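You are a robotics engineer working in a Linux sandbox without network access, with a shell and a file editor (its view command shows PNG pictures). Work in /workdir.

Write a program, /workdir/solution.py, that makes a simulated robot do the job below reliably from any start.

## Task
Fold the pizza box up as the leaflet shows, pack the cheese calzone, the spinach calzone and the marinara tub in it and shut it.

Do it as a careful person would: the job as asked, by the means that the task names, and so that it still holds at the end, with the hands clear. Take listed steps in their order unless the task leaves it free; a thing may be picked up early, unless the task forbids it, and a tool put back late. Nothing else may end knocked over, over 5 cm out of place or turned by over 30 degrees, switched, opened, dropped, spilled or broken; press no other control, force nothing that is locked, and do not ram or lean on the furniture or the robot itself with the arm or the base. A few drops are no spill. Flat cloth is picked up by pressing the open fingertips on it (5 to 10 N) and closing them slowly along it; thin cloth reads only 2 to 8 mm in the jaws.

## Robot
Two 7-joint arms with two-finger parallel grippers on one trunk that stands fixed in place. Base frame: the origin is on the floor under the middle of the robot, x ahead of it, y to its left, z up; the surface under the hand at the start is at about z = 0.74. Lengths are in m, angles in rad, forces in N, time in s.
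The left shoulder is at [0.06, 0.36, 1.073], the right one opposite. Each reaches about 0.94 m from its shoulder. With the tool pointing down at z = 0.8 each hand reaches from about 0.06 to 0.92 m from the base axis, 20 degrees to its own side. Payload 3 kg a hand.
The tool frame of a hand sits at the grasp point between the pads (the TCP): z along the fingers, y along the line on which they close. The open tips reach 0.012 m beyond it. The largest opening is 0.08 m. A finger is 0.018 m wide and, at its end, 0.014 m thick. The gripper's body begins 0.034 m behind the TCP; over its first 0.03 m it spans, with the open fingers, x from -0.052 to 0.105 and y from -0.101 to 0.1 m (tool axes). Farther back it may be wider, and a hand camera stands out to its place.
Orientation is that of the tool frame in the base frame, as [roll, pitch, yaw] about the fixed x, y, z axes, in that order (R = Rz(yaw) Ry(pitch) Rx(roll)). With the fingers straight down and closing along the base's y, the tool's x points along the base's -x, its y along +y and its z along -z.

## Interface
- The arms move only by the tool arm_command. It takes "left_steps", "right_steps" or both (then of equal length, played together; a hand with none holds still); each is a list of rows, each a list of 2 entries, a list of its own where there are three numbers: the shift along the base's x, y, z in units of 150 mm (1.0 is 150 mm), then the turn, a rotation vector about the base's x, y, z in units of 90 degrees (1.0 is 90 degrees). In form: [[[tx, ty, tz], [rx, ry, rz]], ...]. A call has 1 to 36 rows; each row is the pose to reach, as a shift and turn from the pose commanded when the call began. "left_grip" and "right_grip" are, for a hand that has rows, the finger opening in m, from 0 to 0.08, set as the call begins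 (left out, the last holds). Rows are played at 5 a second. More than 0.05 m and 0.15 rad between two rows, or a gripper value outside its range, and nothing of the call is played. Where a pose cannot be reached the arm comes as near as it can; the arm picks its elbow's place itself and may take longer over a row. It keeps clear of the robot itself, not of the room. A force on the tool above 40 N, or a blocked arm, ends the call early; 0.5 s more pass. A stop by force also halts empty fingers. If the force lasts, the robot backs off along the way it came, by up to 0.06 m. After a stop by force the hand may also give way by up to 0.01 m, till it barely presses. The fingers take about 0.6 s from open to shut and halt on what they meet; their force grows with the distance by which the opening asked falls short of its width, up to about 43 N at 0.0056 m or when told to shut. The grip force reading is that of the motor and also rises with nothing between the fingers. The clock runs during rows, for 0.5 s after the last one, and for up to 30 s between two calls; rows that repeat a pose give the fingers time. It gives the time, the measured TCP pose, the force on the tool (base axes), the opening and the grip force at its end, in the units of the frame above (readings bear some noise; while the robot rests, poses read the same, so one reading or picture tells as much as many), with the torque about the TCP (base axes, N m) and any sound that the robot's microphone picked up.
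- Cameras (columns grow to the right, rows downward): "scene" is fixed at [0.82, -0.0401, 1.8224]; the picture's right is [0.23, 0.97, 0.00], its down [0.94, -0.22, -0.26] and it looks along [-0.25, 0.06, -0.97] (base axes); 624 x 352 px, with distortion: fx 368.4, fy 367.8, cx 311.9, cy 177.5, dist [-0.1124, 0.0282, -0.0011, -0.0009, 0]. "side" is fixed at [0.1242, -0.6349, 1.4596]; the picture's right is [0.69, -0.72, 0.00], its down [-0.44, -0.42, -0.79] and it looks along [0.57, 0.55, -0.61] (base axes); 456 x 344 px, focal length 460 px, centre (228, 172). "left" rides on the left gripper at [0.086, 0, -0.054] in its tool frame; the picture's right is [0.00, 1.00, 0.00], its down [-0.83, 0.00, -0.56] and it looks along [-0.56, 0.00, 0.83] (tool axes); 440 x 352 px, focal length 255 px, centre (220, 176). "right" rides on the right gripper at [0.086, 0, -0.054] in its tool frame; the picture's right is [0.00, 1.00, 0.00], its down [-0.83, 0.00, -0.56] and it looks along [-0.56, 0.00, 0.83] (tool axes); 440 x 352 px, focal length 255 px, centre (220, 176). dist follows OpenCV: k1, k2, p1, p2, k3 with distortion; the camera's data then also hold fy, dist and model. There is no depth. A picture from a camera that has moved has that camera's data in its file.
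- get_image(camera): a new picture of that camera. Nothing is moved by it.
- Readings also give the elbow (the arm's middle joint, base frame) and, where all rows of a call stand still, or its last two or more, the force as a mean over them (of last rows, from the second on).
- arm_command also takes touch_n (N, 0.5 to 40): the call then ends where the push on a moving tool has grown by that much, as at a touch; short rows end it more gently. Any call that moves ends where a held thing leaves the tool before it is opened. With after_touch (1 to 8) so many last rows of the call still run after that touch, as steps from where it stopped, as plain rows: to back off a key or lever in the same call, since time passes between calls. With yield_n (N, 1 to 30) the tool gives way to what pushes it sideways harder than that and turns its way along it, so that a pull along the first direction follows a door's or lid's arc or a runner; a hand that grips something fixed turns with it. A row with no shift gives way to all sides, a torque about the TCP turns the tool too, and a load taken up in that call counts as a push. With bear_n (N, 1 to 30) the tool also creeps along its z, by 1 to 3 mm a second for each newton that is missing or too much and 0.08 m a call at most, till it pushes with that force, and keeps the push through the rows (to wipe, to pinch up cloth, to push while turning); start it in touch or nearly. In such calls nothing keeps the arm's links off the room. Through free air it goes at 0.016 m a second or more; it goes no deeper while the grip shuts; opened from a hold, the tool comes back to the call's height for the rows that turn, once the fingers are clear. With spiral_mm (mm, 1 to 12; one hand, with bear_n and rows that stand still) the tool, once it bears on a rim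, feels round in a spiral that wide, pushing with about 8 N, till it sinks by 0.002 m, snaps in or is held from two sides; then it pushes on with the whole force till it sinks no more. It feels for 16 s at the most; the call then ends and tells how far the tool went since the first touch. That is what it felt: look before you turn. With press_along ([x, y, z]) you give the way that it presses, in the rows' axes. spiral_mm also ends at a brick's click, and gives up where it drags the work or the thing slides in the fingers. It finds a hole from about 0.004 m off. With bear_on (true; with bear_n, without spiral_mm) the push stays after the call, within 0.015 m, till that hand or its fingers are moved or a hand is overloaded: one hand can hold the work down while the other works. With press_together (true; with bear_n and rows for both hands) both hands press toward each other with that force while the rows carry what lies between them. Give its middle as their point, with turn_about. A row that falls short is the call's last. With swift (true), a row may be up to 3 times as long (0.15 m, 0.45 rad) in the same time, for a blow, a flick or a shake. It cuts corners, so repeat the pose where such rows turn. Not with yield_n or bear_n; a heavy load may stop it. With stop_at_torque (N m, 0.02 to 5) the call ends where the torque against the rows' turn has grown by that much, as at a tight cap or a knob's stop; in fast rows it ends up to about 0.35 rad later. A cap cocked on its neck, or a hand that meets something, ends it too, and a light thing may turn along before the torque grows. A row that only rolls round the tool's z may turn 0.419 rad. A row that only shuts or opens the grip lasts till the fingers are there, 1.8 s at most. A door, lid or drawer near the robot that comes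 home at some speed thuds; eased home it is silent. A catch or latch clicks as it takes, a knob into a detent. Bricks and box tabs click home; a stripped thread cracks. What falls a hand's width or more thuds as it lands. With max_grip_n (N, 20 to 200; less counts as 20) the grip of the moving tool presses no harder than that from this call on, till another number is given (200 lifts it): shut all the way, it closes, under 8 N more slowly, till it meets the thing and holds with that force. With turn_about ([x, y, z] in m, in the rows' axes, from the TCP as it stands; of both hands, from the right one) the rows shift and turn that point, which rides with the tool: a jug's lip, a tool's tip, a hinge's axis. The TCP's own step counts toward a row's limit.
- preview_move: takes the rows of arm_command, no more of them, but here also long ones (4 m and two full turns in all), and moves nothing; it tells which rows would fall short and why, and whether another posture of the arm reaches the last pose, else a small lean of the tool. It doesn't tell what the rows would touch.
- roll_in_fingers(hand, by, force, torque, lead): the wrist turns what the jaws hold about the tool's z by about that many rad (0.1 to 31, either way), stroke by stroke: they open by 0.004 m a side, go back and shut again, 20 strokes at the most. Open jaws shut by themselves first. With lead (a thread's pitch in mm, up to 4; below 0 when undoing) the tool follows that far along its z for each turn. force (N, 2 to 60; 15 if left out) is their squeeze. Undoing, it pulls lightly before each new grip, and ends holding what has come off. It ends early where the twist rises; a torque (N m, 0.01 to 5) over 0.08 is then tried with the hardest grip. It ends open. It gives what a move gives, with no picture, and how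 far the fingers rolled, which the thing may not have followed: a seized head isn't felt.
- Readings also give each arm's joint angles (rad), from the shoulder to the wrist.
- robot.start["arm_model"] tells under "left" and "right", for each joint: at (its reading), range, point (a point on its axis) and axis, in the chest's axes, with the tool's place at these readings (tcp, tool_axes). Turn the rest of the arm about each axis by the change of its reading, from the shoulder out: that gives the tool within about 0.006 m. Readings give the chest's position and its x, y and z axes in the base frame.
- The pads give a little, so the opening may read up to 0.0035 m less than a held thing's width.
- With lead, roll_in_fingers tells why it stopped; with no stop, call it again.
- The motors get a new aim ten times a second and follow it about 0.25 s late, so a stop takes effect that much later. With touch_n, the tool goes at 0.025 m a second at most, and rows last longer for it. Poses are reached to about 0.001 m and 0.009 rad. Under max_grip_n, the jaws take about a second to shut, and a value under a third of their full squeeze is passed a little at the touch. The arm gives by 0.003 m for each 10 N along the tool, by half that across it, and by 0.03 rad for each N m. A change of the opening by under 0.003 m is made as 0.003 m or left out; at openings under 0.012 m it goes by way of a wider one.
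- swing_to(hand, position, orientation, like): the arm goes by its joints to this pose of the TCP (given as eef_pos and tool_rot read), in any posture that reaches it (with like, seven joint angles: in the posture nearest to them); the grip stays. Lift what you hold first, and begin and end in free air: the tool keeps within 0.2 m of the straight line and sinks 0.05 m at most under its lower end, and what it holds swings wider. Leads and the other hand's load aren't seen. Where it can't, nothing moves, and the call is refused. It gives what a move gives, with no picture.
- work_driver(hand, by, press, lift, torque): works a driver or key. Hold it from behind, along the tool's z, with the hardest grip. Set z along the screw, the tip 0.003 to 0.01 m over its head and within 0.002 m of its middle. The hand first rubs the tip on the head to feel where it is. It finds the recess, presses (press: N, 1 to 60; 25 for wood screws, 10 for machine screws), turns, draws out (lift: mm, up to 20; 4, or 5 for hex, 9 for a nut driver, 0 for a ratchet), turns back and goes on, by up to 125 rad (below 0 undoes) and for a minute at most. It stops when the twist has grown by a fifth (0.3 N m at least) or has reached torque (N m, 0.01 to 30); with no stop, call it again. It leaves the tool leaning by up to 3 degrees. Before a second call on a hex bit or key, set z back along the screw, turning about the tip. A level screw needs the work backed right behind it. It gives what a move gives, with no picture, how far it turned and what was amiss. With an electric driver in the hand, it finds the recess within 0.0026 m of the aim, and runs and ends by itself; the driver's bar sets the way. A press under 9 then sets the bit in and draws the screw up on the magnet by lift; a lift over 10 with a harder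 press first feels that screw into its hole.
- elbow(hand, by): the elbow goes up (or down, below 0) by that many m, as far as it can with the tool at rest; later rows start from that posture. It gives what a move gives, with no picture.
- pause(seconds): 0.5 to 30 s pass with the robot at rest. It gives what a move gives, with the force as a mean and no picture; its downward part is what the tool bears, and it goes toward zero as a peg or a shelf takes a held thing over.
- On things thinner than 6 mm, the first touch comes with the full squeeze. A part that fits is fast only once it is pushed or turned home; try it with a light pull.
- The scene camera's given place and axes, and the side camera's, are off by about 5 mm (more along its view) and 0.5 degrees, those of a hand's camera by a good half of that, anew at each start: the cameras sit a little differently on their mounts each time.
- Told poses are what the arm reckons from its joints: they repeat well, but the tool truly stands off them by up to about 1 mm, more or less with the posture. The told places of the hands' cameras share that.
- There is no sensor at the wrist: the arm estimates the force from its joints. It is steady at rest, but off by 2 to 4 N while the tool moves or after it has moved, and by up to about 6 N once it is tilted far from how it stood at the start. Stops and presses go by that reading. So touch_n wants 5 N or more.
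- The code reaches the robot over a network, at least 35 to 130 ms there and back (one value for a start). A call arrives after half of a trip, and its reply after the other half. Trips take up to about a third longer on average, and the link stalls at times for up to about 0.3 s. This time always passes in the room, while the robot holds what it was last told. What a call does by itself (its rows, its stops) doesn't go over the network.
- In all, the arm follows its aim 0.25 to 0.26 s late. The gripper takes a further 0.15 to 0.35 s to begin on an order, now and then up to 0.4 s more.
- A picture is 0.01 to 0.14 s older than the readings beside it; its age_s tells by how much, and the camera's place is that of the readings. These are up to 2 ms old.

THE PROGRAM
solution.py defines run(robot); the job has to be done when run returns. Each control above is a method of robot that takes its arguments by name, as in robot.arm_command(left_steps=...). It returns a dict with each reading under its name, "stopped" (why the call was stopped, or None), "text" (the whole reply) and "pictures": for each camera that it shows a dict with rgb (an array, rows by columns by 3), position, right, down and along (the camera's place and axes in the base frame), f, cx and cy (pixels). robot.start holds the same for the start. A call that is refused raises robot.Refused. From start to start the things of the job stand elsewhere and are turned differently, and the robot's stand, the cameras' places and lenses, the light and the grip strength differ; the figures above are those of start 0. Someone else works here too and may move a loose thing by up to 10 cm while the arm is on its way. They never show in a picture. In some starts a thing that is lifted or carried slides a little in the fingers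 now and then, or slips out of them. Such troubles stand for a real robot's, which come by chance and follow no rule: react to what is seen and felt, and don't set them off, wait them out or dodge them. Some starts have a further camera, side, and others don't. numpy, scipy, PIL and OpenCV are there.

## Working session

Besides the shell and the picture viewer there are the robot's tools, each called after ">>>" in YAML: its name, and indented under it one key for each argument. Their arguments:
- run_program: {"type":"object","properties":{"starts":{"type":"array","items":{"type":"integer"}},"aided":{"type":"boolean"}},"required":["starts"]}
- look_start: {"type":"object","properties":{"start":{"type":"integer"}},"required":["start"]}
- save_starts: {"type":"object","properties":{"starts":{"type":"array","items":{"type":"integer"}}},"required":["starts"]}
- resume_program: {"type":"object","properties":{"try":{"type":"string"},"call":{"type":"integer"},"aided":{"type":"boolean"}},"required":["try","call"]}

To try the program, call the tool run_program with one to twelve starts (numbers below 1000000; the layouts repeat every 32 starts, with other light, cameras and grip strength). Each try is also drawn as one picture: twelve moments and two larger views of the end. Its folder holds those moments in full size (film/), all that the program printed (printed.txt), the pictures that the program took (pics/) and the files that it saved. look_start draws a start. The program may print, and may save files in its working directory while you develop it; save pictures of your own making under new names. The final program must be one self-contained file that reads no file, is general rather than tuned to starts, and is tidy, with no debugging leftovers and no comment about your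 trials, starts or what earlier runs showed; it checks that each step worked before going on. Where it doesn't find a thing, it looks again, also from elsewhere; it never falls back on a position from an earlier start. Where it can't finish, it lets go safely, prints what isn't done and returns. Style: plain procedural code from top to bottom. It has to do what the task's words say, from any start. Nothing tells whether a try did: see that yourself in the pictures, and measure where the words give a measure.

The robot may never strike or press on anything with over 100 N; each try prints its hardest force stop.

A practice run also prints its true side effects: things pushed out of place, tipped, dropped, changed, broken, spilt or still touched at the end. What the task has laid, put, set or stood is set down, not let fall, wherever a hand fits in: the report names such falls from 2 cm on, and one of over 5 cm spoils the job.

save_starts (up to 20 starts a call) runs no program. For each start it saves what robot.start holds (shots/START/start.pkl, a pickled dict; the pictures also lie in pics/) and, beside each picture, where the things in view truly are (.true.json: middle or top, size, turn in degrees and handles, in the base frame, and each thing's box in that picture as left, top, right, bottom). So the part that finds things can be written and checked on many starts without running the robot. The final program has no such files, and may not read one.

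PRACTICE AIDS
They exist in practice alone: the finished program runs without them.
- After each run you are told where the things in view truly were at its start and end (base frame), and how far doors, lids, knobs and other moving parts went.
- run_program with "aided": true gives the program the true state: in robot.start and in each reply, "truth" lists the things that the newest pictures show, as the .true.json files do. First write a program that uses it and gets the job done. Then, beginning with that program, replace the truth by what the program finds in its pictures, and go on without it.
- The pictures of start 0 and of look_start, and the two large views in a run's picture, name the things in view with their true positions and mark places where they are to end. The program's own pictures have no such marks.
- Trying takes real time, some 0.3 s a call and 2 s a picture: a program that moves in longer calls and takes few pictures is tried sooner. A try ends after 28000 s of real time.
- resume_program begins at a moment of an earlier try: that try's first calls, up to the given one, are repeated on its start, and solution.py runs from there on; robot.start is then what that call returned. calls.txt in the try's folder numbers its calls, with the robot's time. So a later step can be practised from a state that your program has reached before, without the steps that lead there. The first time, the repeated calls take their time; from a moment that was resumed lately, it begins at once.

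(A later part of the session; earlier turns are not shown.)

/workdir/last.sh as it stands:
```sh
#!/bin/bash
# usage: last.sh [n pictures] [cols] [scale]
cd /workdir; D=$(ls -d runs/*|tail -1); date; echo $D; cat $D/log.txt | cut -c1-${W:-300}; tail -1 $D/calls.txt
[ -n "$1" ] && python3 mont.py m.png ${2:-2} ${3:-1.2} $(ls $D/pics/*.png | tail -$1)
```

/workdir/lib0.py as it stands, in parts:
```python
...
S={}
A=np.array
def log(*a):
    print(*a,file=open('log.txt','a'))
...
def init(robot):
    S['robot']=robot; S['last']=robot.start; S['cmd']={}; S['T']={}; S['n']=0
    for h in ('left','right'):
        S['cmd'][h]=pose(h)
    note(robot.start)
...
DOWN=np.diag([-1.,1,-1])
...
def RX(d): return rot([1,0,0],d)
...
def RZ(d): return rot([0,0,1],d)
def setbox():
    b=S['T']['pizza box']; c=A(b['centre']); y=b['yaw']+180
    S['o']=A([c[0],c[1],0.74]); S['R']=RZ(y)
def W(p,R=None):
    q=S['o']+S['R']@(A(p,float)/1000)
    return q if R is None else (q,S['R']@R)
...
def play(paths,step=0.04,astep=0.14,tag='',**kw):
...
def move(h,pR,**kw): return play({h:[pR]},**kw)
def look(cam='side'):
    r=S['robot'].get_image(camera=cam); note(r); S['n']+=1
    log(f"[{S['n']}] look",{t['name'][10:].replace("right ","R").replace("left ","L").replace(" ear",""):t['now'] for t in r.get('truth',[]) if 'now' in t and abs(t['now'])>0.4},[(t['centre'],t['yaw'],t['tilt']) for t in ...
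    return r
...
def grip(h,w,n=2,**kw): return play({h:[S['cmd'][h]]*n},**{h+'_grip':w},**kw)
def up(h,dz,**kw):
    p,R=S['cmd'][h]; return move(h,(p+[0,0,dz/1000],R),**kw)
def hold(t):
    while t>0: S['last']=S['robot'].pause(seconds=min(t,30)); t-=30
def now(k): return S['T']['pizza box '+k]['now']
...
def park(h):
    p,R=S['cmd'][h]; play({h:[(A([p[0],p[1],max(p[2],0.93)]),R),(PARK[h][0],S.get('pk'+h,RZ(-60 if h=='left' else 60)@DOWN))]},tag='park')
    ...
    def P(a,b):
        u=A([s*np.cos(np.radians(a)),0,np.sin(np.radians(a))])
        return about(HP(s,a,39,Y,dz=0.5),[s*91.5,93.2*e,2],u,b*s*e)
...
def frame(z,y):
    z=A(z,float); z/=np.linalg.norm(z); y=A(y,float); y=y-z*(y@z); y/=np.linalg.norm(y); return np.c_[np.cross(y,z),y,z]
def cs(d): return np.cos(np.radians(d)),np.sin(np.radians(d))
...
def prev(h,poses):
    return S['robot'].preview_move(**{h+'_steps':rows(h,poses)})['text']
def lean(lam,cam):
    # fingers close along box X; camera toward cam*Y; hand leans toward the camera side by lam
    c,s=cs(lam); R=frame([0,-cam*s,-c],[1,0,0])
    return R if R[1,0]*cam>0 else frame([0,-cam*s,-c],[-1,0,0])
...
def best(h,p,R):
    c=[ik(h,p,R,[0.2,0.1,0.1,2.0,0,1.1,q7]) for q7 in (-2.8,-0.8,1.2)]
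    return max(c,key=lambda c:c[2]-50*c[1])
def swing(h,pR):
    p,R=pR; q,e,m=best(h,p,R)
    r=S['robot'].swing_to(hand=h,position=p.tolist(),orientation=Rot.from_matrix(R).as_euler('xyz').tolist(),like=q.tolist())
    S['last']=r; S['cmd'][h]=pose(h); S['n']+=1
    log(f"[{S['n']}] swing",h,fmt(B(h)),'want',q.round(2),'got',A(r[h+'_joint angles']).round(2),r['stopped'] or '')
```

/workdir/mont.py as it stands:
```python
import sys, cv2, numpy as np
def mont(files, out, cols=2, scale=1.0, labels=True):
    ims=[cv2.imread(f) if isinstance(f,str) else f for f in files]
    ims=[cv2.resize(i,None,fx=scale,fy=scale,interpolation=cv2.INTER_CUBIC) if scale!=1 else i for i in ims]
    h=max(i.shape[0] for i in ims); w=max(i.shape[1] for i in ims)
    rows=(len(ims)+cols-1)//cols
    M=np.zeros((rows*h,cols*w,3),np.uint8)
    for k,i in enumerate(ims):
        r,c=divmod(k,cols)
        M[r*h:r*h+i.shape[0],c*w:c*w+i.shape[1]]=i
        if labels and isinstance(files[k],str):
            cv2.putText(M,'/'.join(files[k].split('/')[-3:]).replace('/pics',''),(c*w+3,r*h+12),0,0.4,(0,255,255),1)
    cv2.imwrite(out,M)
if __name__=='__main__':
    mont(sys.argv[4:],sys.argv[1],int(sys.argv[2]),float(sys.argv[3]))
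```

>>> resume_program:
  try: "025_start27"
  call: 188
  aided: true

```text
start 27: the program ran to its end; ended at 486 s after 27 calls; force stops 0; side effects: none; picture: runs/026_start27/film.png
truly, at the start (base frame, m): pizza box middle [0.569, -0.17, 0.741], turned -179.0 degrees; cheese calzone middle [0.502, 0.194, 0.753], turned 73.0 degrees; pizza box inside top [0.569, -0.172, 0.743], turned -179.0 degrees; spinach calzone middle [0.688, 0.154, 0.753], turned 103.0 degrees; marinara tub middle [0.771, 0.033, 0.754], turned 139.0 degrees; pizza box right side middle [0.451, -0.172, 0.741], turned to -0.0 degrees (shut 90.0, open 0.0); pizza box right back ear middle [0.452, -0.294, 0.741], turned to 0.0 degrees (shut 90.0, open 0.0); pizza box back wall middle [0.571, -0.293, 0.741], turned to -0.0 degrees (shut 90.0, open 0.0); pizza box right front ear middle [0.45, -0.049, 0.741], turned to -0.0 degrees (shut 90.0, open 0.0); pizza box front wall middle [0.568, -0.047, 0.741], turned to -0.0 degrees (shut 90.0, open 0.0); pizza box left side middle [0.687, -0.169, 0.741], turned to 0.0 degrees (shut 90.0, open 0.0); pizza box left back ear middle [0.689, -0.291, 0.741], turned to 0.0 degrees (shut 90.0, open 0.0); pizza box lid middle [0.572, -0.411, 0.741], turned to 0.0 degrees (shut 90.0, open 0.0); pizza box right lid wing middle [0.464, -0.416, 0.741], turned to 0.0 degrees (shut 90.0, open 0.0); pizza box wall top middle [0.567, -0.017, 0.741], turned to -0.0 degrees (shut 90.0, open 0.0); pizza box inner wall middle [0.567, 0.012, 0.741], turned to -0.0 degrees (shut 90.0, open 0.0)
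truly, at the end (base frame, m): pizza box middle [0.518, -0.167, 0.742], turned 176.0 degrees; cheese calzone middle [0.502, 0.194, 0.753], turned 73.0 degrees; pizza box inside top [0.518, -0.168, 0.743], turned 176.0 degrees; spinach calzone middle [0.688, 0.154, 0.753], turned 103.0 degrees; marinara tub middle [0.771, 0.033, 0.754], turned 139.0 degrees; pizza box wall top middle [0.525, -0.073, 0.795], turned to 74.9 degrees (shut 90.0, open 0.0); pizza box inner wall middle [0.524, -0.077, 0.77], turned to 104.0 degrees (shut 90.0, open 0.0); pizza box front wall middle [0.525, -0.07, 0.768], turned to 89.7 degrees (shut 90.0, open 0.0); pizza box right back ear middle [0.441, -0.273, 0.769], turned to 51.0 degrees (shut 90.0, open 0.0); pizza box left front ear middle [0.587, -0.078, 0.769], turned to 89.6 degrees (shut 90.0, open 0.0); pizza box right front ear middle [0.462, -0.069, 0.769], turned to 89.7 degrees (shut 90.0, open 0.0); pizza box back wall middle [0.509, -0.289, 0.742], turned to -0.0 degrees (shut 90.0, open 0.0); pizza box left back ear middle [0.579, -0.282, 0.769], turned to 53.7 degrees (shut 90.0, open 0.0); pizza box left side middle [0.61, -0.173, 0.768], turned to 88.4 degrees (shut 90.0, open 0.0); pizza box right side middle [0.426, -0.16, 0.768], turned to 88.4 degrees (shut 90.0, open 0.0); pizza box lid middle [0.501, -0.407, 0.741], turned to 0.0 degrees (shut 90.0, open 0.0)
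truly, parts that move: pizza box right side turns from 90 (shut) to 0 (open) degrees: -0 at the start, -0 to 91.6 on the way, 88.4 at the end; pizza box right back ear turns from 90 (shut) to 0 (open) degrees: 0 at the start, 0 to 52.4 on the way, 51 at the end; pizza box back wall turns from 90 (shut) to 0 (open) degrees: -0 at the start, -0 to 4.8 on the way, -0 at the end; pizza box right front ear turns from 90 (shut) to 0 (open) degrees: -0 at the start, -0 to 90.1 on the way, 89.7 at the end; pizza box front wall turns from 90 (shut) to 0 (open) degrees: -0 at the start, -0 to 90.5 on the way, 89.7 at the end; pizza box left side turns from 90 (shut) to 0 (open) degrees: 0 at the start, 0 to 91.5 on the way, 88.4 at the end; pizza box left back ear turns from 90 (shut) to 0 (open) degrees: 0 at the start, 0 to 54.3 on the way, 53.7 at the end; pizza box lid turns from 90 (shut) to 0 (open) degrees: 0 at the start, -0.6 to 0 on the way, 0 at the end
```

```bash
cd /workdir; ./last.sh 4 2 1.2
```

```text
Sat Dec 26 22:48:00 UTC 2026
runs/026_start27
[1] look {'inner wall': 35.1, 'front wall': 90.5, 'wall top': 98.4, 'Rback': 49.6, 'Rfront': 90.0, 'Lfront': 90.0, 'Lback': 51.3, 'Rside': 91.5, 'Lside': 90.4} [([0.519, -0.167, 0.741], 176.0, 0)]
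[2]  L(0.2 82.9 32.6) F(0.4 4.4 9.7) op31.5/3.8 T(-1.7 -1.8 0.1) r(-10.2 -109.6 18.6) F(-0.9 -4.5 25.0) op0.0/25.2 T(-0.5 -0.5 -1.8)  
[3] look {'inner wall': 51.2, 'front wall': 90.5, 'wall top': 98.3, 'Rback': 49.6, 'Rfront': 90.0, 'Lfront': 90.0, 'Lback': 51.2, 'Rside': 91.5, 'Lside': 90.5} [([0.519, -0.167, 0.741], 176.0, 0)]
[4]  L(0.3 85.2 31.4) F(1.6 -0.2 7.4) op27.3/12.7 T(-4.5 -0.7 -1.1) r(-10.3 -109.7 18.6) F(-1.0 -4.3 25.1) op0.0/24.8 T(-0.6 -0.5 -1.4)  
[5] look {'inner wall': 60.3, 'front wall': 90.4, 'wall top': 97.3, 'back wall': 0.5, 'Rback': 49.5, 'Rfront': 89.9, 'Lfront': 90.0, 'Lback': 51.1, 'Rside': 91.5, 'Lside': 90.6} [([0.519, -0.167, 0.742], 176.0, 0)]
[6]  L(-0.2 87.8 32.4) F(1.7 -0.4 8.6) op21.8/26.9 T(-7.5 -0.0 0.2) r(-10.4 -109.8 18.5) F(-1.0 -4.9 25.0) op0.0/25.4 T(-0.3 0.1 -1.0)  
[7] look {'inner wall': 82.9, 'front wall': 90.5, 'wall top': 81.5, 'back wall': 0.7, 'Rback': 49.4, 'Rfront': 90.0, 'Lfront': 90.0, 'Lback': 50.8, 'Rside': 91.5, 'Lside': 91.0, 'lid': -0.6} [([0.519, -0.167, 0.742], 176.0, 0)]
[8]  L(0.1 93.1 32.9) F(-1.4 10.3 10.2) op9.7/31.8 T(-4.2 -2.6 0.8) r(-10.3 -110.2 18.5) F(-1.1 -6.0 24.7) op0.0/24.5 T(-0.2 0.3 -1.6)  
[9] look {'inner wall': 110.4, 'front wall': 90.5, 'wall top': 69.6, 'back wall': 0.5, 'Rback': 49.4, 'Rfront': 90.0, 'Lfront': 90.0, 'Lback': 50.7, 'Rside': 91.5, 'Lside': 91.1, 'lid': -0.5} [([0.519, -0.168, 0.741], 176.0, 0)]
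[10]  L(0.3 93.2 32.7) F(1.3 6.6 8.0) op9.0/30.0 T(0.7 0.1 -0.2) r(-10.3 -110.3 18.5) F(-1.2 -6.0 24.8) op0.0/24.8 T(-0.3 0.4 -1.8)  
[11] look {'inner wall': 110.9, 'front wall': 90.4, 'wall top': 69.1, 'back wall': 0.5, 'Rback': 49.4, 'Rfront': 89.9, 'Lfront': 89.9, 'Lback': 50.7, 'Rside': 91.5, 'Lside': 91.1, 'lid': -0.5} [([0.519, -0.168, 0.741], 176.0, 0)]
[12]  L(0.1 93.6 32.6) F(3.5 0.0 3.0) op9.7/32.0 T(6.1 -1.2 -0.1) r(-10.1 -110.3 18.5) F(-1.2 -5.6 25.0) op0.0/25.0 T(-0.4 0.2 -1.4)  
[13] look {'inner wall': 112.0, 'front wall': 90.0, 'wall top': 68.0, 'back wall': 0.5, 'Rback': 49.4, 'Rfront': 89.6, 'Lfront': 89.6, 'Lback': 50.5, 'Rside': 91.6, 'Lside': 91.1, 'lid': -0.5} [([0.519, -0.168, 0.741], 176.0, 0)]
[14]  L(-0.5 94.1 32.2) F(2.9 -1.3 0.5) op11.1/32.1 T(6.7 -0.7 -0.2) r(-10.1 -110.1 18.5) F(-0.7 -5.1 24.9) op0.0/24.9 T(-0.3 0.5 -0.9)  
[15] look {'inner wall': 112.8, 'front wall': 90.1, 'wall top': 67.1, 'back wall': 0.5, 'Rback': 49.4, 'Rfront': 89.7, 'Lfront': 89.7, 'Lback': 50.5, 'Rside': 91.6, 'Lside': 91.1, 'lid': -0.5} [([0.518, -0.167, 0.741], 176.0, 0)]
[16]  L(-0.9 93.9 31.9) F(3.1 0.9 6.1) op9.0/29.9 T(-1.7 3.3 0.8) r(-10.4 -109.9 18.4) F(-0.8 -5.1 24.8) op0.0/25.5 T(-0.4 0.7 -0.4)  
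[17] look {'inner wall': 108.6, 'front wall': 90.0, 'wall top': 71.5, 'back wall': 0.5, 'Rback': 49.4, 'Rfront': 89.6, 'Lfront': 89.6, 'Lback': 50.4, 'Rside': 91.5, 'Lside': 91.4, 'lid': -0.5} [([0.518, -0.167, 0.741], 176.0, 0)]
[18]  L(-0.9 93.9 31.9) F(2.4 2.3 5.5) op9.0/30.3 T(-1.9 3.2 -1.1) r(-10.4 -109.9 18.4) F(-1.3 -5.2 24.7) op0.0/24.9 T(-0.3 0.6 0.2)  
[19] look {'inner wall': 108.6, 'front wall': 90.0, 'wall top': 71.6, 'back wall': 0.5, 'Rback': 49.5, 'Rfront': 89.6, 'Lfront': 89.6, 'Lback': 50.3, 'Rside': 91.5, 'Lside': 91.5, 'lid': -0.5} [([0.518, -0.167, 0.741], 176.0, 0)]
[20]  L(-0.9 92.7 31.1) F(1.6 0.5 2.5) op30.0/0.0 T(-1.3 -1.6 0.3) r(-10.4 -110.5 17.9) F(-0.5 -5.9 23.1) op0.0/24.7 T(-0.3 3.1 0.5)  
[21]  L(-0.5 93.0 102.6) F(0.7 1.5 0.5) op30.0/0.1 T(-3.4 -1.8 0.4) r(-10.4 -110.5 17.9) F(-0.5 -6.1 23.1) op0.0/25.1 T(-0.3 3.6 0.8)  ['left hand SHORT: row 3 (row 3: the arm would meet the other arm; short by 0.019 m and 0.0 rad)']
[22] look {'back wall': 1.5, 'wall top': 74.3, 'Rback': 49.7, 'inner wall': 104.6, 'front wall': 89.7, 'Lback': 50.4, 'Lfront': 89.6, 'Rfront': 89.6, 'Rside': 91.4, 'Lside': 91.4} [([0.518, -0.167, 0.744], 176.0, 1)]
[23]  l(0.0 92.9 101.9) F(1.0 1.4 0.7) op30.0/0.0 T(-2.7 -1.5 0.8) R(-13.1 -108.5 98.0) F(-0.8 -1.3 -1.2) op0.0/24.9 T(0.5 0.3 0.0)  
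[24] look {'wall top': 74.9, 'inner wall': 104.0, 'front wall': 89.7, 'Rback': 51.0, 'Lfront': 89.6, 'Rfront': 89.7, 'Lback': 53.7, 'Lside': 88.4, 'Rside': 88.4} [([0.518, -0.167, 0.742], 176.0, 0)]
[25] look {'wall top': 74.9, 'inner wall': 104.0, 'front wall': 89.7, 'Rback': 51.0, 'Lfront': 89.6, 'Rfront': 89.7, 'Lback': 53.7, 'Lside': 88.4, 'Rside': 88.4} [([0.518, -0.167, 0.742], 176.0, 0)]
215 486.4 s pause
```

View /workdir/m.png

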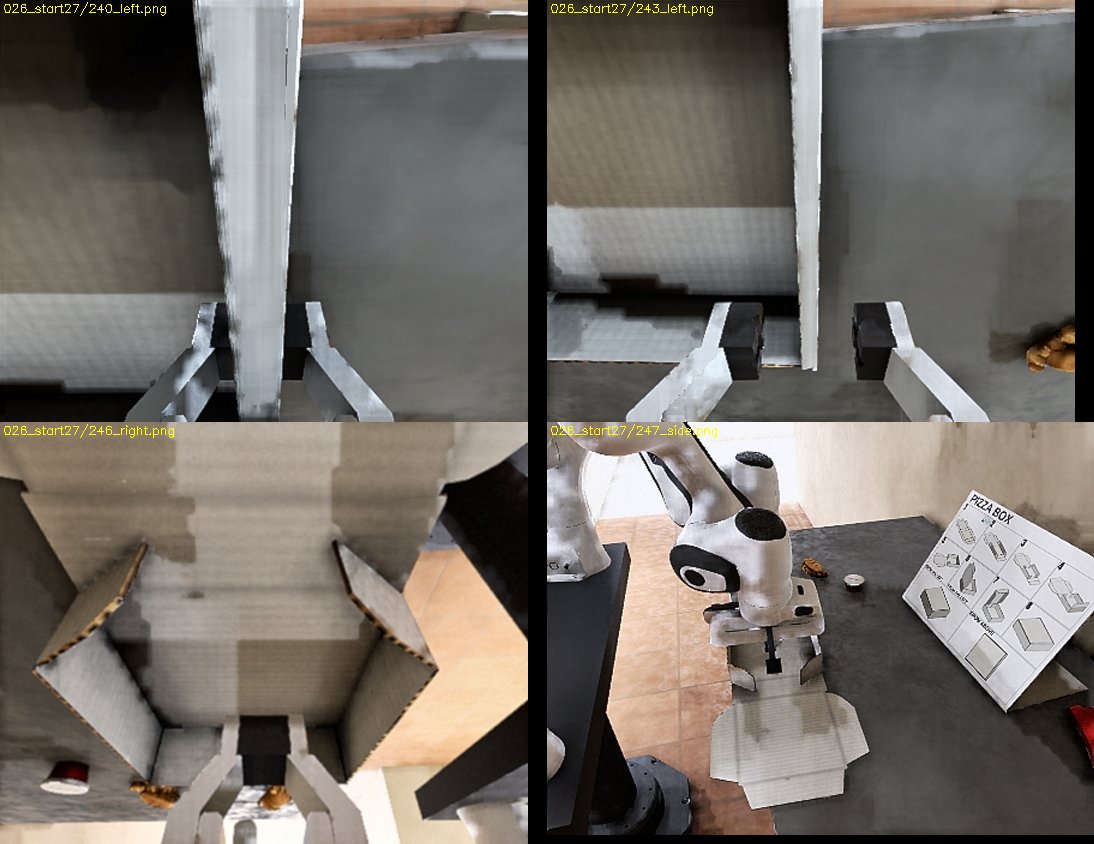

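```bash
cd /workdir; cp e1.py stageF1.py; grep -i -h -E "click|sound|heard|thud" runs/02[56]*/full.txt | sort | uniq -c
cat >> lib0.py <<'E'
def lidf(phi,lam=0):
    c,s=cs(phi); H=A([0,-96.6-52.9*c,1.5+52.9*s]); c,s=cs(phi+lam)
    return H,A([0,-c,s]),A([0,s,c])
def FP(phi,lam,f,r=33,X=0):
    H,s,n=lidf(phi,lam); c,si=cs(f); d=c*s+si*n; m=c*n-si*s
    return W(H+183.1*s+r*d+[X,0,0],frame(-d,m))
def WP(side,phi,lam,a,t=30,sl=146,psi=45,back=0):
    H,s,n=lidf(phi,lam); c,si=cs(a); e=A([side,0,0]); d=c*e+si*n; m=c*n-si*e; cp,sp=cs(psi); u=cp*d+sp*s
    return W(H+87*e+sl*s+t*d+back*u,frame(-u,m))
def rebox(o,yaw): S['o']=A([o[0],o[1],0.74]); S['R']=RZ(yaw)
def yawnow(): return np.degrees(np.arctan2(S['R'][1,0],S['R'][0,0]))
E
cat > e1.py <<'E'
def run(robot):
    init(robot); look('left'); setbox(); S['both']=1
    h='left'; P=lambda z:W([0,93.2,z],DOWN)
    grip(h,0.016); look('left'); move(h,P(26)); move(h,P(14),touch_n=10); look('left'); up(h,-7); look('left'); hold(10); move(h,P(34)); look('left')
    move('right',W([-10,-130,90],lean(15,-1))); park('right'); look('left')
    grip(h,0,4); o,y=S['o'].copy(),yawnow(); path=[]
    for k in np.linspace(0,1,6):
        rebox(o+(A([0.52,-0.09,0.74])-o)*k,y+(-20-y)*k); path.append(P(35))
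    play({h:path},step=0.015); move(h,P(34)); grip(h,0.03); up(h,110); look('left'); setbox()
    log(prev('right',[FP(30,0,0,150),FP(0,0,0,90),FP(0,0,0),FP(45,0,0),FP(90,0,0),FP(45,0,0),FP(45,0,100)]))
    swing('right',W([0,-400,220],RX(50)@DOWN))
    play({'right':[FP(15,0,0,120),FP(0,0,0,80)]},right_grip=0.04); look('right'); move('right',FP(0,0,0),step=0.015); grip('right',0,4)
    E=lambda Y,z:W([0,Y,z],lean(0,1))
    play({h:[E(0,140),E(-142,110),E(-142,30)]},left_grip=0.08); look('left')
    move(h,E(-110,28),step=0.01); look('left'); move(h,E(-86,28),step=0.01); look('left')
    move(h,E(-86,10),touch_n=6); up(h,-5); look('left')
    for phi in (15,30,45):
        play({'right':[FP(x,0,0) for x in np.linspace(phi-15,phi,4)[1:]]}); look('left')
    grip(h,0,3); look('left'); hold(0.5)
E
cat lib0.py e1.py > solution.py
```

```text
(no output)
```

>>> resume_program:
  try: "026_start27"
  call: 206
  aided: true

```text
start 27: the program ran to its end; ended at 531 s after 44 calls; force stops 0; side effects: pizza box flap is still touched; pizza box right side is still touched; pizza box left side is still touched; pizza box left back ear is still touched; picture: runs/027_start27/film.png
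truly, at the start (base frame, m): pizza box middle [0.569, -0.17, 0.741], turned -179.0 degrees; cheese calzone middle [0.502, 0.194, 0.753], turned 73.0 degrees; pizza box inside top [0.569, -0.172, 0.743], turned -179.0 degrees; spinach calzone middle [0.688, 0.154, 0.753], turned 103.0 degrees; marinara tub middle [0.771, 0.033, 0.754], turned 139.0 degrees; pizza box right side middle [0.451, -0.172, 0.741], turned to -0.0 degrees (shut 90.0, open 0.0); pizza box right back ear middle [0.452, -0.294, 0.741], turned to 0.0 degrees (shut 90.0, open 0.0); pizza box back wall middle [0.571, -0.293, 0.741], turned to -0.0 degrees (shut 90.0, open 0.0); pizza box right front ear middle [0.45, -0.049, 0.741], turned to -0.0 degrees (shut 90.0, open 0.0); pizza box front wall middle [0.568, -0.047, 0.741], turned to -0.0 degrees (shut 90.0, open 0.0); pizza box left side middle [0.687, -0.169, 0.741], turned to 0.0 degrees (shut 90.0, open 0.0); pizza box left back ear middle [0.689, -0.291, 0.741], turned to 0.0 degrees (shut 90.0, open 0.0); pizza box lid middle [0.572, -0.411, 0.741], turned to 0.0 degrees (shut 90.0, open 0.0); pizza box right lid wing middle [0.464, -0.416, 0.741], turned to 0.0 degrees (shut 90.0, open 0.0); pizza box wall top middle [0.567, -0.017, 0.741], turned to -0.0 degrees (shut 90.0, open 0.0); pizza box inner wall middle [0.567, 0.012, 0.741], turned to -0.0 degrees (shut 90.0, open 0.0)
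truly, at the end (base frame, m): pizza box middle [0.527, -0.094, 0.742], turned 158.0 degrees; cheese calzone middle [0.502, 0.194, 0.753], turned 73.0 degrees; pizza box inside top [0.526, -0.096, 0.744], turned 158.0 degrees; spinach calzone middle [0.688, 0.154, 0.753], turned 103.0 degrees; marinara tub middle [0.771, 0.033, 0.754], turned 139.0 degrees; pizza box lid flap middle [0.423, -0.351, 0.925], turned to -2.9 degrees (shut 90.0, open 0.0); pizza box back wall middle [0.483, -0.203, 0.758], turned to 37.0 degrees (shut 90.0, open 0.0); pizza box right back ear middle [0.433, -0.16, 0.768], turned to 85.3 degrees (shut 90.0, open 0.0); pizza box left back ear middle [0.559, -0.192, 0.769], turned to 118.3 degrees (shut 90.0, open 0.0); pizza box lid middle [0.452, -0.28, 0.841], turned to 10.9 degrees (shut 90.0, open 0.0); pizza box right side middle [0.441, -0.06, 0.768], turned to 89.4 degrees (shut 90.0, open 0.0); pizza box left side middle [0.612, -0.128, 0.77], turned to 88.9 degrees (shut 90.0, open 0.0); pizza box left lid wing middle [0.551, -0.322, 0.845], turned to 0.8 degrees (shut 90.0, open 0.0); pizza box right lid wing middle [0.351, -0.242, 0.843], turned to 0.0 degrees (shut 90.0, open 0.0); pizza box inner wall middle [0.56, -0.011, 0.77], turned to 93.8 degrees (shut 90.0, open 0.0); pizza box wall top middle [0.561, -0.007, 0.796], turned to 85.4 degrees (shut 90.0, open 0.0)
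truly, parts that move: pizza box right side turns from 90 (shut) to 0 (open) degrees: -0 at the start, -0 to 91.6 on the way, 89.4 at the end; pizza box right back ear turns from 90 (shut) to 0 (open) degrees: 0 at the start, 0 to 126.5 on the way, 85.3 at the end; pizza box back wall turns from 90 (shut) to 0 (open) degrees: -0 at the start, -0.3 to 37 on the way, 37 at the end; pizza box right front ear turns from 90 (shut) to 0 (open) degrees: -0 at the start, -0 to 90 on the way, 89.6 at the end; pizza box front wall turns from 90 (shut) to 0 (open) degrees: -0 at the start, -0 to 90.5 on the way, 89.5 at the end; pizza box left side turns from 90 (shut) to 0 (open) degrees: 0 at the start, 0 to 91.5 on the way, 88.9 at the end; pizza box left back ear turns from 90 (shut) to 0 (open) degrees: 0 at the start, 0 to 121 on the way, 118.3 at the end; pizza box lid turns from 90 (shut) to 0 (open) degrees: 0 at the start, -0.6 to 11.1 on the way, 10.9 at the end
```

```bash
cd /workdir; ./last.sh 9 3 1.0
```

```text
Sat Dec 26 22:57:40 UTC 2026
runs/027_start27
[1] look {'inner wall': 108.6, 'front wall': 90.0, 'wall top': 71.6, 'back wall': 0.5, 'Rback': 49.5, 'Rfront': 89.6, 'Lfront': 89.6, 'Lback': 50.3, 'Rside': 91.5, 'Lside': 91.5, 'lid': -0.5} [([0.518, -0.167, 0.741], 176.0, 0)]
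[2]  L(0.1 92.6 30.8) F(1.9 0.7 2.8) op16.2/0.0 T(-0.9 -0.4 -0.7) r(-9.5 -110.7 18.1) F(-0.8 -6.8 23.7) op0.0/25.1 T(-0.9 1.8 -0.5)  
[3] look {'front wall': 89.7, 'inner wall': 105.1, 'back wall': 1.5, 'wall top': 73.8, 'Rback': 49.7, 'Rfront': 89.6, 'Lfront': 89.6, 'Lback': 50.3, 'Rside': 91.4, 'Lside': 91.4} [([0.518, -0.167, 0.744], 176.0, 1)]
[4]  L(0.2 92.5 26.0) F(1.9 0.7 3.8) op16.2/0.0 T(2.0 -0.7 -0.9) r(-9.4 -110.2 18.3) F(-1.2 -6.1 24.6) op0.0/24.8 T(-1.7 2.1 -1.2)  
[5]  L(0.3 92.7 22.5) F(1.3 -0.0 1.8) op16.2/0.0 T(-1.0 -1.1 -1.1) r(-9.5 -109.4 18.9) F(-2.7 -2.3 2.7) op0.0/24.7 T(0.6 -1.5 -0.9) stopped in row 1 (left hand): touch  ['heard: click, click']
[6] look {'inner wall': 93.0, 'front wall': 89.5, 'wall top': 86.2, 'Rback': 50.0, 'Rfront': 89.6, 'Lfront': 89.6, 'Lback': 50.5, 'Rside': 91.3, 'Lside': 91.3} [([0.518, -0.167, 0.741], 176.0, 0)]
[7]  L(0.7 91.3 21.9) F(-0.9 1.4 15.4) op16.2/0.1 T(-0.8 -1.7 0.5) r(-9.0 -109.8 18.8) F(-1.6 -1.4 2.2) op0.0/25.4 T(-0.2 -1.0 -1.9)  
[8] look {'inner wall': 93.0, 'front wall': 90.5, 'wall top': 86.2, 'Rback': 50.2, 'Lfront': 90.0, 'Rfront': 90.0, 'Lback': 50.0, 'Lside': 91.3, 'Rside': 91.3} [([0.518, -0.167, 0.741], 176.0, 0)]
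[9]  L(-0.1 93.2 33.3) F(2.4 1.8 0.8) op16.2/0.1 T(-2.5 0.4 -1.3) r(-8.6 -110.3 18.6) F(-2.2 -2.3 2.6) op0.0/24.8 T(0.0 -1.6 -1.8)  
[10] look {'inner wall': 92.9, 'front wall': 89.5, 'wall top': 86.3, 'back wall': 0.5, 'Rback': 50.4, 'Rfront': 89.6, 'Lfront': 89.6, 'Lback': 50.0, 'Rside': 91.3, 'Lside': 91.3} [([0.519, -0.167, 0.742], 176.0, 0)]
[11]  l(0.3 92.8 33.2) F(2.1 1.5 1.0) op16.2/0.1 T(-2.3 -0.9 0.0) R(-10.1 -130.5 89.6) F(-0.4 0.7 -3.4) op0.0/25.0 T(-0.5 1.8 -1.0)  
[12] park l(-0.1 92.7 33.7) F(2.5 1.0 0.4) op16.2/0.0 T(-1.4 1.2 0.5) R(-67.7 -439.0 309.6) F(-0.8 0.0 -0.9) op0.0/25.3 T(-1.1 -1.6 -1.1)  
[13] look {'inner wall': 92.9, 'front wall': 89.5, 'wall top': 86.3, 'Rfront': 89.6, 'Lfront': 89.6, 'Rside': 91.3, 'Lside': 91.3, 'Rback': 50.4, 'Lback': 50.0} [([0.519, -0.167, 0.742], 176.0, 0)]
[14]  L(0.0 92.8 33.6) F(2.5 0.9 0.3) op9.2/31.9 T(-1.3 0.6 0.5) r(-67.6 -438.9 309.6) F(-0.8 0.1 -0.9) op0.0/25.3 T(-1.3 -1.4 -1.1)  
[15]  L(-0.1 91.9 34.5) F(1.8 0.2 1.0) op9.2/31.9 T(-0.1 -1.4 -1.2) r(80.4 -513.8 309.4) F(-0.2 -0.5 -1.2) op0.0/25.0 T(-1.5 -0.1 -1.5)  
[16]  L(-0.1 92.4 33.3) F(1.9 0.9 1.4) op9.2/31.9 T(-0.2 -1.0 -1.4) r(80.4 -513.6 309.6) F(-0.4 -0.4 -1.1) op0.0/25.2 T(-1.6 -0.3 -1.6)  
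[17]  L(0.3 93.3 33.5) F(2.1 1.2 1.4) op30.2/0.1 T(-0.4 -0.9 -0.5) r(80.4 -513.6 309.5) F(-0.3 -0.4 -1.0) op0.0/24.9 T(-1.6 -0.2 -1.6)  
[18]  L(-0.2 93.7 143.9) F(0.2 -0.0 -0.1) op30.2/0.0 T(1.5 -1.7 -0.9) r(80.5 -513.5 309.5) F(-0.4 -1.0 -1.2) op0.0/25.2 T(-0.0 0.3 -1.2)  
[19] look {'wall top': 85.4, 'inner wall': 93.8, 'front wall': 89.5, 'Rfront': 89.6, 'Lfront': 89.6, 'Rside': 91.2, 'Lside': 91.1, 'Rback': 50.4, 'Lback': 50.1} [([0.52, -0.091, 0.741], 160.0, 0)]
every row is in reach
[20] swing right (0.4 -400.4 219.8) want [-0.25 -0.27 -0.45  2.74  0.79  1.13 -0.84] got [-0.25 -0.27 -0.45  2.74  0.79  1.13 -0.85] 
[21]  l(-0.4 93.9 143.8) F(0.3 0.5 1.0) op30.2/0.0 T(-1.1 -2.5 -1.9) R(-0.6 -412.0 1.2) F(1.4 -1.6 -2.0) op39.9/0.1 T(-1.5 0.4 3.1)  
[22] look {'wall top': 85.4, 'inner wall': 93.8, 'front wall': 89.5, 'Rside': 91.2, 'Lside': 91.1, 'Llid wing': 0.8, 'Rback': 50.4, 'Lback': 50.1} [([0.52, -0.091, 0.741], 160.0, 0)]
[23]  l(-0.3 93.9 143.7) F(0.3 0.0 1.1) op30.2/0.0 T(-0.5 -2.2 -1.6) R(-0.8 -364.7 1.5) F(1.7 -3.0 -3.1) op39.9/0.0 T(0.6 0.1 2.2)  
[24]  l(-0.3 93.9 143.7) F(0.4 0.1 1.0) op30.2/0.1 T(-0.6 -2.1 -1.6) R(-0.8 -364.7 1.5) F(1.7 -3.0 -3.1) op2.7/32.1 T(0.5 -0.4 2.1)  
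[25]  L(-0.0 -142.6 30.0) F(1.8 1.3 1.3) op79.8/0.1 T(1.2 -1.4 -2.1) r(-0.6 -364.6 1.5) F(1.7 -2.9 -2.9) op2.7/32.3 T(0.1 -0.7 2.8)  
[26] look {'Lback': 50.1, 'Rback': 50.4, 'Llid wing': 0.8, 'Lside': 91.0, 'Rside': 91.1, 'inner wall': 93.8, 'wall top': 85.4} [([0.52, -0.091, 0.742], 160.0, 0)]
[27]  L(-0.2 -110.6 27.7) F(0.2 0.3 1.4) op79.8/0.1 T(-0.2 -2.4 0.6) r(-0.8 -364.5 1.5) F(1.7 -1.6 -3.0) op2.7/32.5 T(-0.1 -1.1 1.1)  
[28] look {'Rback': 79.9, 'Lback': 82.9, 'Rside': 90.5, 'Lside': 90.3, 'Llid wing': 0.8, 'inner wall': 93.8, 'wall top': 85.4} [([0.527, -0.093, 0.742], 158.0, 0)]
[29]  L(0.2 -86.9 27.3) F(-0.4 -1.4 2.3) op79.8/0.0 T(0.0 -3.3 -1.3) r(-0.7 -364.1 1.5) F(1.7 -0.8 -3.1) op2.7/31.9 T(0.8 -1.0 1.5)  
[30] look {'Rback': 126.5, 'Lback': 120.8, 'Rside': 90.4, 'Lside': 90.2, 'Llid wing': 0.8, 'inner wall': 93.8, 'wall top': 85.4} [([0.526, -0.093, 0.742], 159.0, 0)]
[31]  L(0.5 -86.7 19.8) F(1.3 -0.3 3.6) op79.8/0.0 T(-0.9 -0.7 -1.3) r(-0.8 -364.0 1.5) F(1.5 -1.5 -3.2) op2.7/32.1 T(0.1 -0.6 1.8) stopped in row 1 (left hand): touch  
[32]  L(0.4 -87.1 19.4) F(-2.2 2.1 12.0) op79.8/0.2 T(-1.5 1.6 -1.8) r(-0.8 -364.0 1.6) F(1.8 -1.8 -3.2) op2.7/32.1 T(0.0 -0.6 1.7)  
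[33] look {'Rback': 125.8, 'Lback': 120.2, 'Rside': 89.8, 'Lside': 89.7, 'Llid wing': 0.8, 'inner wall': 93.8, 'wall top': 85.4} [([0.526, -0.093, 0.742], 159.0, 0)]
[34]  l(0.7 -87.3 19.5) F(-0.1 -0.1 10.1) op79.8/0.1 T(-0.6 -0.1 -1.3) R(-1.1 -354.9 70.8) F(2.0 -0.1 -3.4) op2.5/32.0 T(-1.0 -0.1 0.2)  
[35] look {'lid flap': -1.9, 'back wall': 9.8, 'Rback': 125.4, 'Lback': 120.5, 'lid': 7.0, 'Rside': 89.7, 'Lside': 89.4, 'Llid wing': 0.8, 'inner wall': 93.8, 'wall top': 85.4} [([0.527, -0.093, 0.742], 158.0, 0)]
[36]  l(0.7 -87.8 19.7) F(0.5 -0.2 9.5) op79.8/0.1 T(-0.7 -0.6 -1.2) R(-1.5 -328.0 136.0) F(1.5 -0.4 -5.4) op2.5/32.3 T(1.3 0.4 -3.2)  
[37] look {'lid flap': -2.4, 'back wall': 21.8, 'Rback': 124.9, 'Lback': 120.6, 'lid': 11.1, 'Rside': 89.7, 'Lside': 89.0, 'Llid wing': 0.8, 'inner wall': 93.8, 'wall top': 85.4} [([0.527, -0.094, 0.742], 158.0, 0)]
[38]  l(0.6 -87.8 19.7) F(0.2 0.3 10.2) op79.8/0.0 T(-0.3 1.2 0.2) R(-0.7 -285.7 191.0) F(0.8 -2.0 -3.2) op2.5/32.1 T(-0.3 -0.7 -4.2)  
[39] look {'lid flap': -2.8, 'back wall': 36.8, 'Rback': 125.0, 'Lback': 120.4, 'lid': 11.1, 'Rside': 89.4, 'Lside': 88.9, 'Llid wing': 0.8, 'inner wall': 93.8, 'wall top': 85.4} [([0.527, -0.094, 0.742], 158.0, 1)]
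[40]  L(0.6 -87.8 19.6) F(-0.3 0.1 11.0) op0.0/22.2 T(-0.1 1.2 0.8) r(-0.7 -285.2 191.4) F(0.5 -0.8 -4.0) op2.5/31.8 T(0.0 -0.6 -3.4)  
[41] look {'lid flap': -2.9, 'back wall': 37.0, 'Rback': 85.3, 'Lback': 118.3, 'lid': 11.0, 'Rside': 89.4, 'Lside': 88.9, 'Llid wing': 0.8, 'inner wall': 93.8, 'wall top': 85.4} [([0.527, -0.094, 0.742], 158.0, 1)]
250 530.7 s pause
```

View /workdir/m.png

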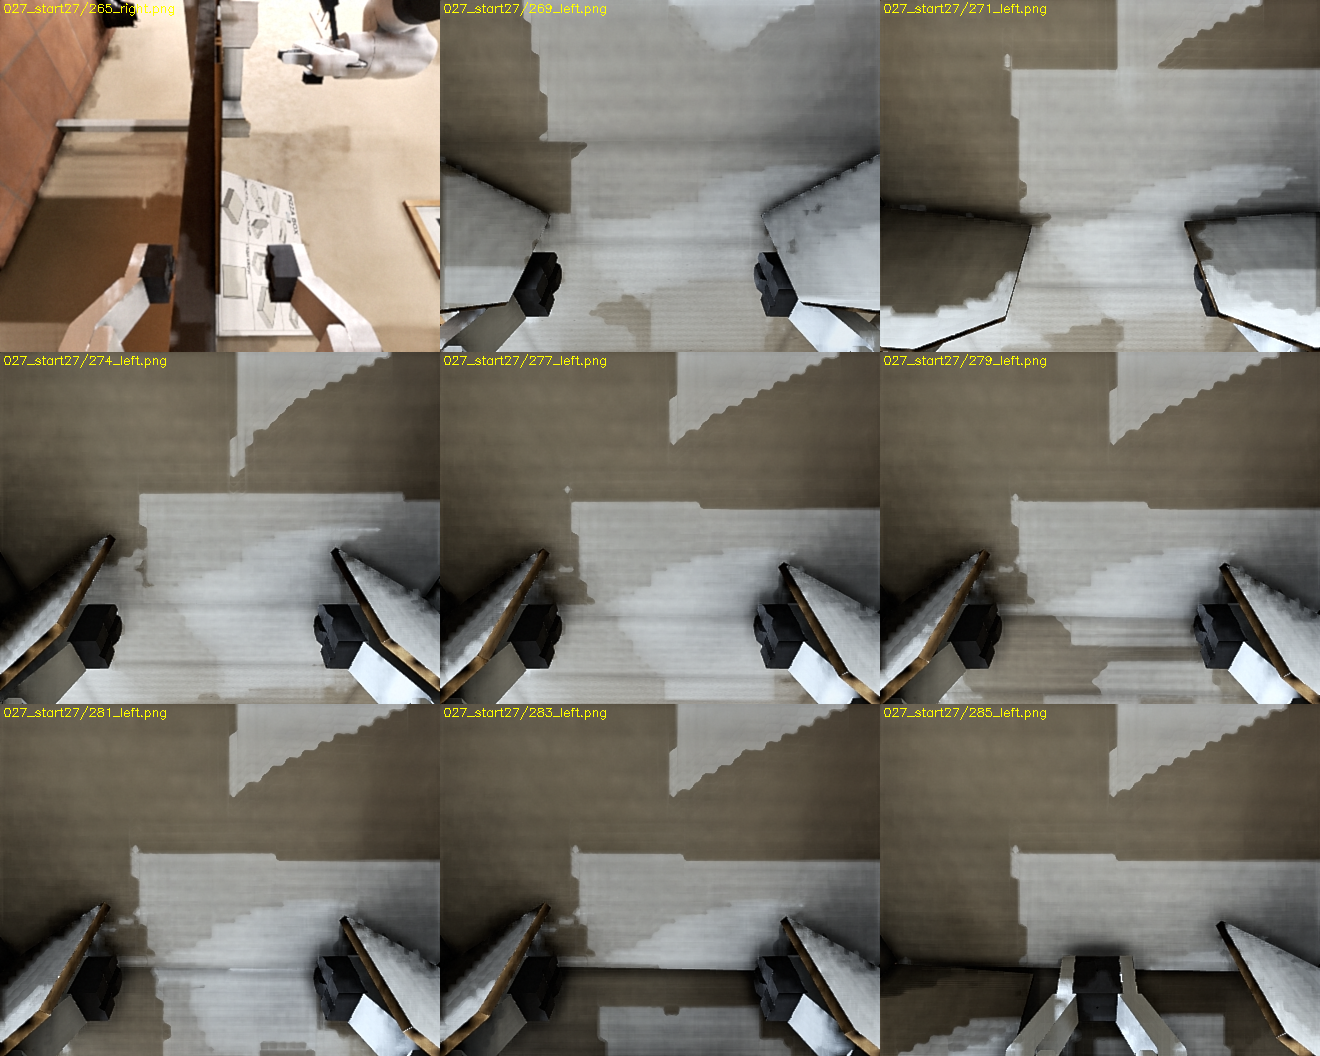

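```bash
cd /workdir; cp e1.py stageG.py
cat > e1.py <<'E'
def run(robot):
    init(robot); look('left'); S['both']=1; rebox((0.52,-0.091),-20)
    h='left'; E=lambda Y,z:W([6,Y,z],lean(0,1))
    move(h,E(-86,24)); look('left'); move(h,E(0,24)); move(h,E(0,10),touch_n=6); up(h,-6); look('left')
    for a,b in ((45,65),(65,90)):
        play({'right':[FP(x,10*(x-45)/45,0) for x in np.linspace(a,b,5)[1:]]}); look('side')
    hold(35)
    play({'right':[FP(x,10,0) for x in np.linspace(90,48,7)[1:]]}); look('side')
    up(h,100); setbox(); move(h,W([0,93,130],DOWN),left_grip=0.035); move(h,W([0,93.2,34],DOWN),step=0.02); grip(h,0,4); look('side')
    h='right'
    play({h:[FP(42,10,f) for f in np.linspace(0,105,15)]}); look('side'); hold(35); look('side')
    play({h:[FP(42,10,f) for f in np.linspace(105,55,8)]}); grip(h,0.04); move(h,FP(42,10,55,100)); look('side'); hold(0.5)
    for side in (1,-1):
        phi,lam=now('back wall'),now('lid')
        log(side,prev(h,[WP(side,phi,lam,40,back=130),WP(side,phi,lam,0,back=60),WP(side,phi,lam,0),WP(side,phi,lam,50),WP(side,phi,lam,105)]))
        log([best(h,*WP(side,phi,lam,a)) for a in (0,50,105)])
E
cat lib0.py e1.py > solution.py
```

```text
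(no output)
```

>>> resume_program:
  try: "027_start27"
  call: 250
  aided: true

```text
start 27: the program ran to its end; ended at 628 s after 32 calls; force stops 0; side effects: none; picture: runs/028_start27/film.png
truly, at the start (base frame, m): pizza box middle [0.569, -0.17, 0.741], turned -179.0 degrees; cheese calzone middle [0.502, 0.194, 0.753], turned 73.0 degrees; pizza box inside top [0.569, -0.172, 0.743], turned -179.0 degrees; spinach calzone middle [0.688, 0.154, 0.753], turned 103.0 degrees; marinara tub middle [0.771, 0.033, 0.754], turned 139.0 degrees; pizza box right side middle [0.451, -0.172, 0.741], turned to -0.0 degrees (shut 90.0, open 0.0); pizza box right back ear middle [0.452, -0.294, 0.741], turned to 0.0 degrees (shut 90.0, open 0.0); pizza box back wall middle [0.571, -0.293, 0.741], turned to -0.0 degrees (shut 90.0, open 0.0); pizza box right front ear middle [0.45, -0.049, 0.741], turned to -0.0 degrees (shut 90.0, open 0.0); pizza box front wall middle [0.568, -0.047, 0.741], turned to -0.0 degrees (shut 90.0, open 0.0); pizza box left side middle [0.687, -0.169, 0.741], turned to 0.0 degrees (shut 90.0, open 0.0); pizza box left back ear middle [0.689, -0.291, 0.741], turned to 0.0 degrees (shut 90.0, open 0.0); pizza box lid middle [0.572, -0.411, 0.741], turned to 0.0 degrees (shut 90.0, open 0.0); pizza box right lid wing middle [0.464, -0.416, 0.741], turned to 0.0 degrees (shut 90.0, open 0.0); pizza box wall top middle [0.567, -0.017, 0.741], turned to -0.0 degrees (shut 90.0, open 0.0); pizza box inner wall middle [0.567, 0.012, 0.741], turned to -0.0 degrees (shut 90.0, open 0.0)
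truly, at the end (base frame, m): pizza box middle [0.549, -0.052, 0.741], turned 160.0 degrees; cheese calzone middle [0.502, 0.194, 0.753], turned 73.0 degrees; pizza box inside top [0.548, -0.053, 0.743], turned 160.0 degrees; spinach calzone middle [0.688, 0.154, 0.753], turned 103.0 degrees; marinara tub middle [0.771, 0.033, 0.754], turned 139.0 degrees; pizza box inner wall middle [0.58, 0.033, 0.769], turned to 94.2 degrees (shut 90.0, open 0.0); pizza box wall top middle [0.581, 0.036, 0.795], turned to 85.0 degrees (shut 90.0, open 0.0); pizza box left side middle [0.635, -0.083, 0.768], turned to 88.9 degrees (shut 90.0, open 0.0); pizza box right side middle [0.462, -0.02, 0.768], turned to 88.9 degrees (shut 90.0, open 0.0); pizza box left back ear middle [0.574, -0.166, 0.769], turned to 80.1 degrees (shut 90.0, open 0.0); pizza box right back ear middle [0.456, -0.122, 0.769], turned to 80.1 degrees (shut 90.0, open 0.0); pizza box lid flap middle [0.439, -0.351, 0.847], turned to 65.2 degrees (shut 90.0, open 0.0); pizza box back wall middle [0.507, -0.166, 0.751], turned to 20.3 degrees (shut 90.0, open 0.0); pizza box lid middle [0.469, -0.269, 0.793], turned to 0.6 degrees (shut 90.0, open 0.0); pizza box left lid wing middle [0.569, -0.309, 0.794], turned to 0.7 degrees (shut 90.0, open 0.0); pizza box right lid wing middle [0.367, -0.235, 0.794], turned to 0.0 degrees (shut 90.0, open 0.0)
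truly, parts that move: pizza box right side turns from 90 (shut) to 0 (open) degrees: -0 at the start, -0 to 91.5 on the way, 88.9 at the end; pizza box right back ear turns from 90 (shut) to 0 (open) degrees: 0 at the start, 0 to 126.5 on the way, 80.1 at the end; pizza box back wall turns from 90 (shut) to 0 (open) degrees: -0 at the start, -0.3 to 72.2 on the way, 20.3 at the end; pizza box right front ear turns from 90 (shut) to 0 (open) degrees: -0 at the start, -0 to -0 on the way, -0 at the end; pizza box front wall turns from 90 (shut) to 0 (open) degrees: -0 at the start, -0 to 90.5 on the way, 89.5 at the end; pizza box left side turns from 90 (shut) to 0 (open) degrees: 0 at the start, 0 to 91.5 on the way, 88.9 at the end; pizza box left back ear turns from 90 (shut) to 0 (open) degrees: 0 at the start, 0 to 121 on the way, 80.1 at the end; pizza box lid turns from 90 (shut) to 0 (open) degrees: 0 at the start, -0.5 to 15.1 on the way, 0.6 at the end
```

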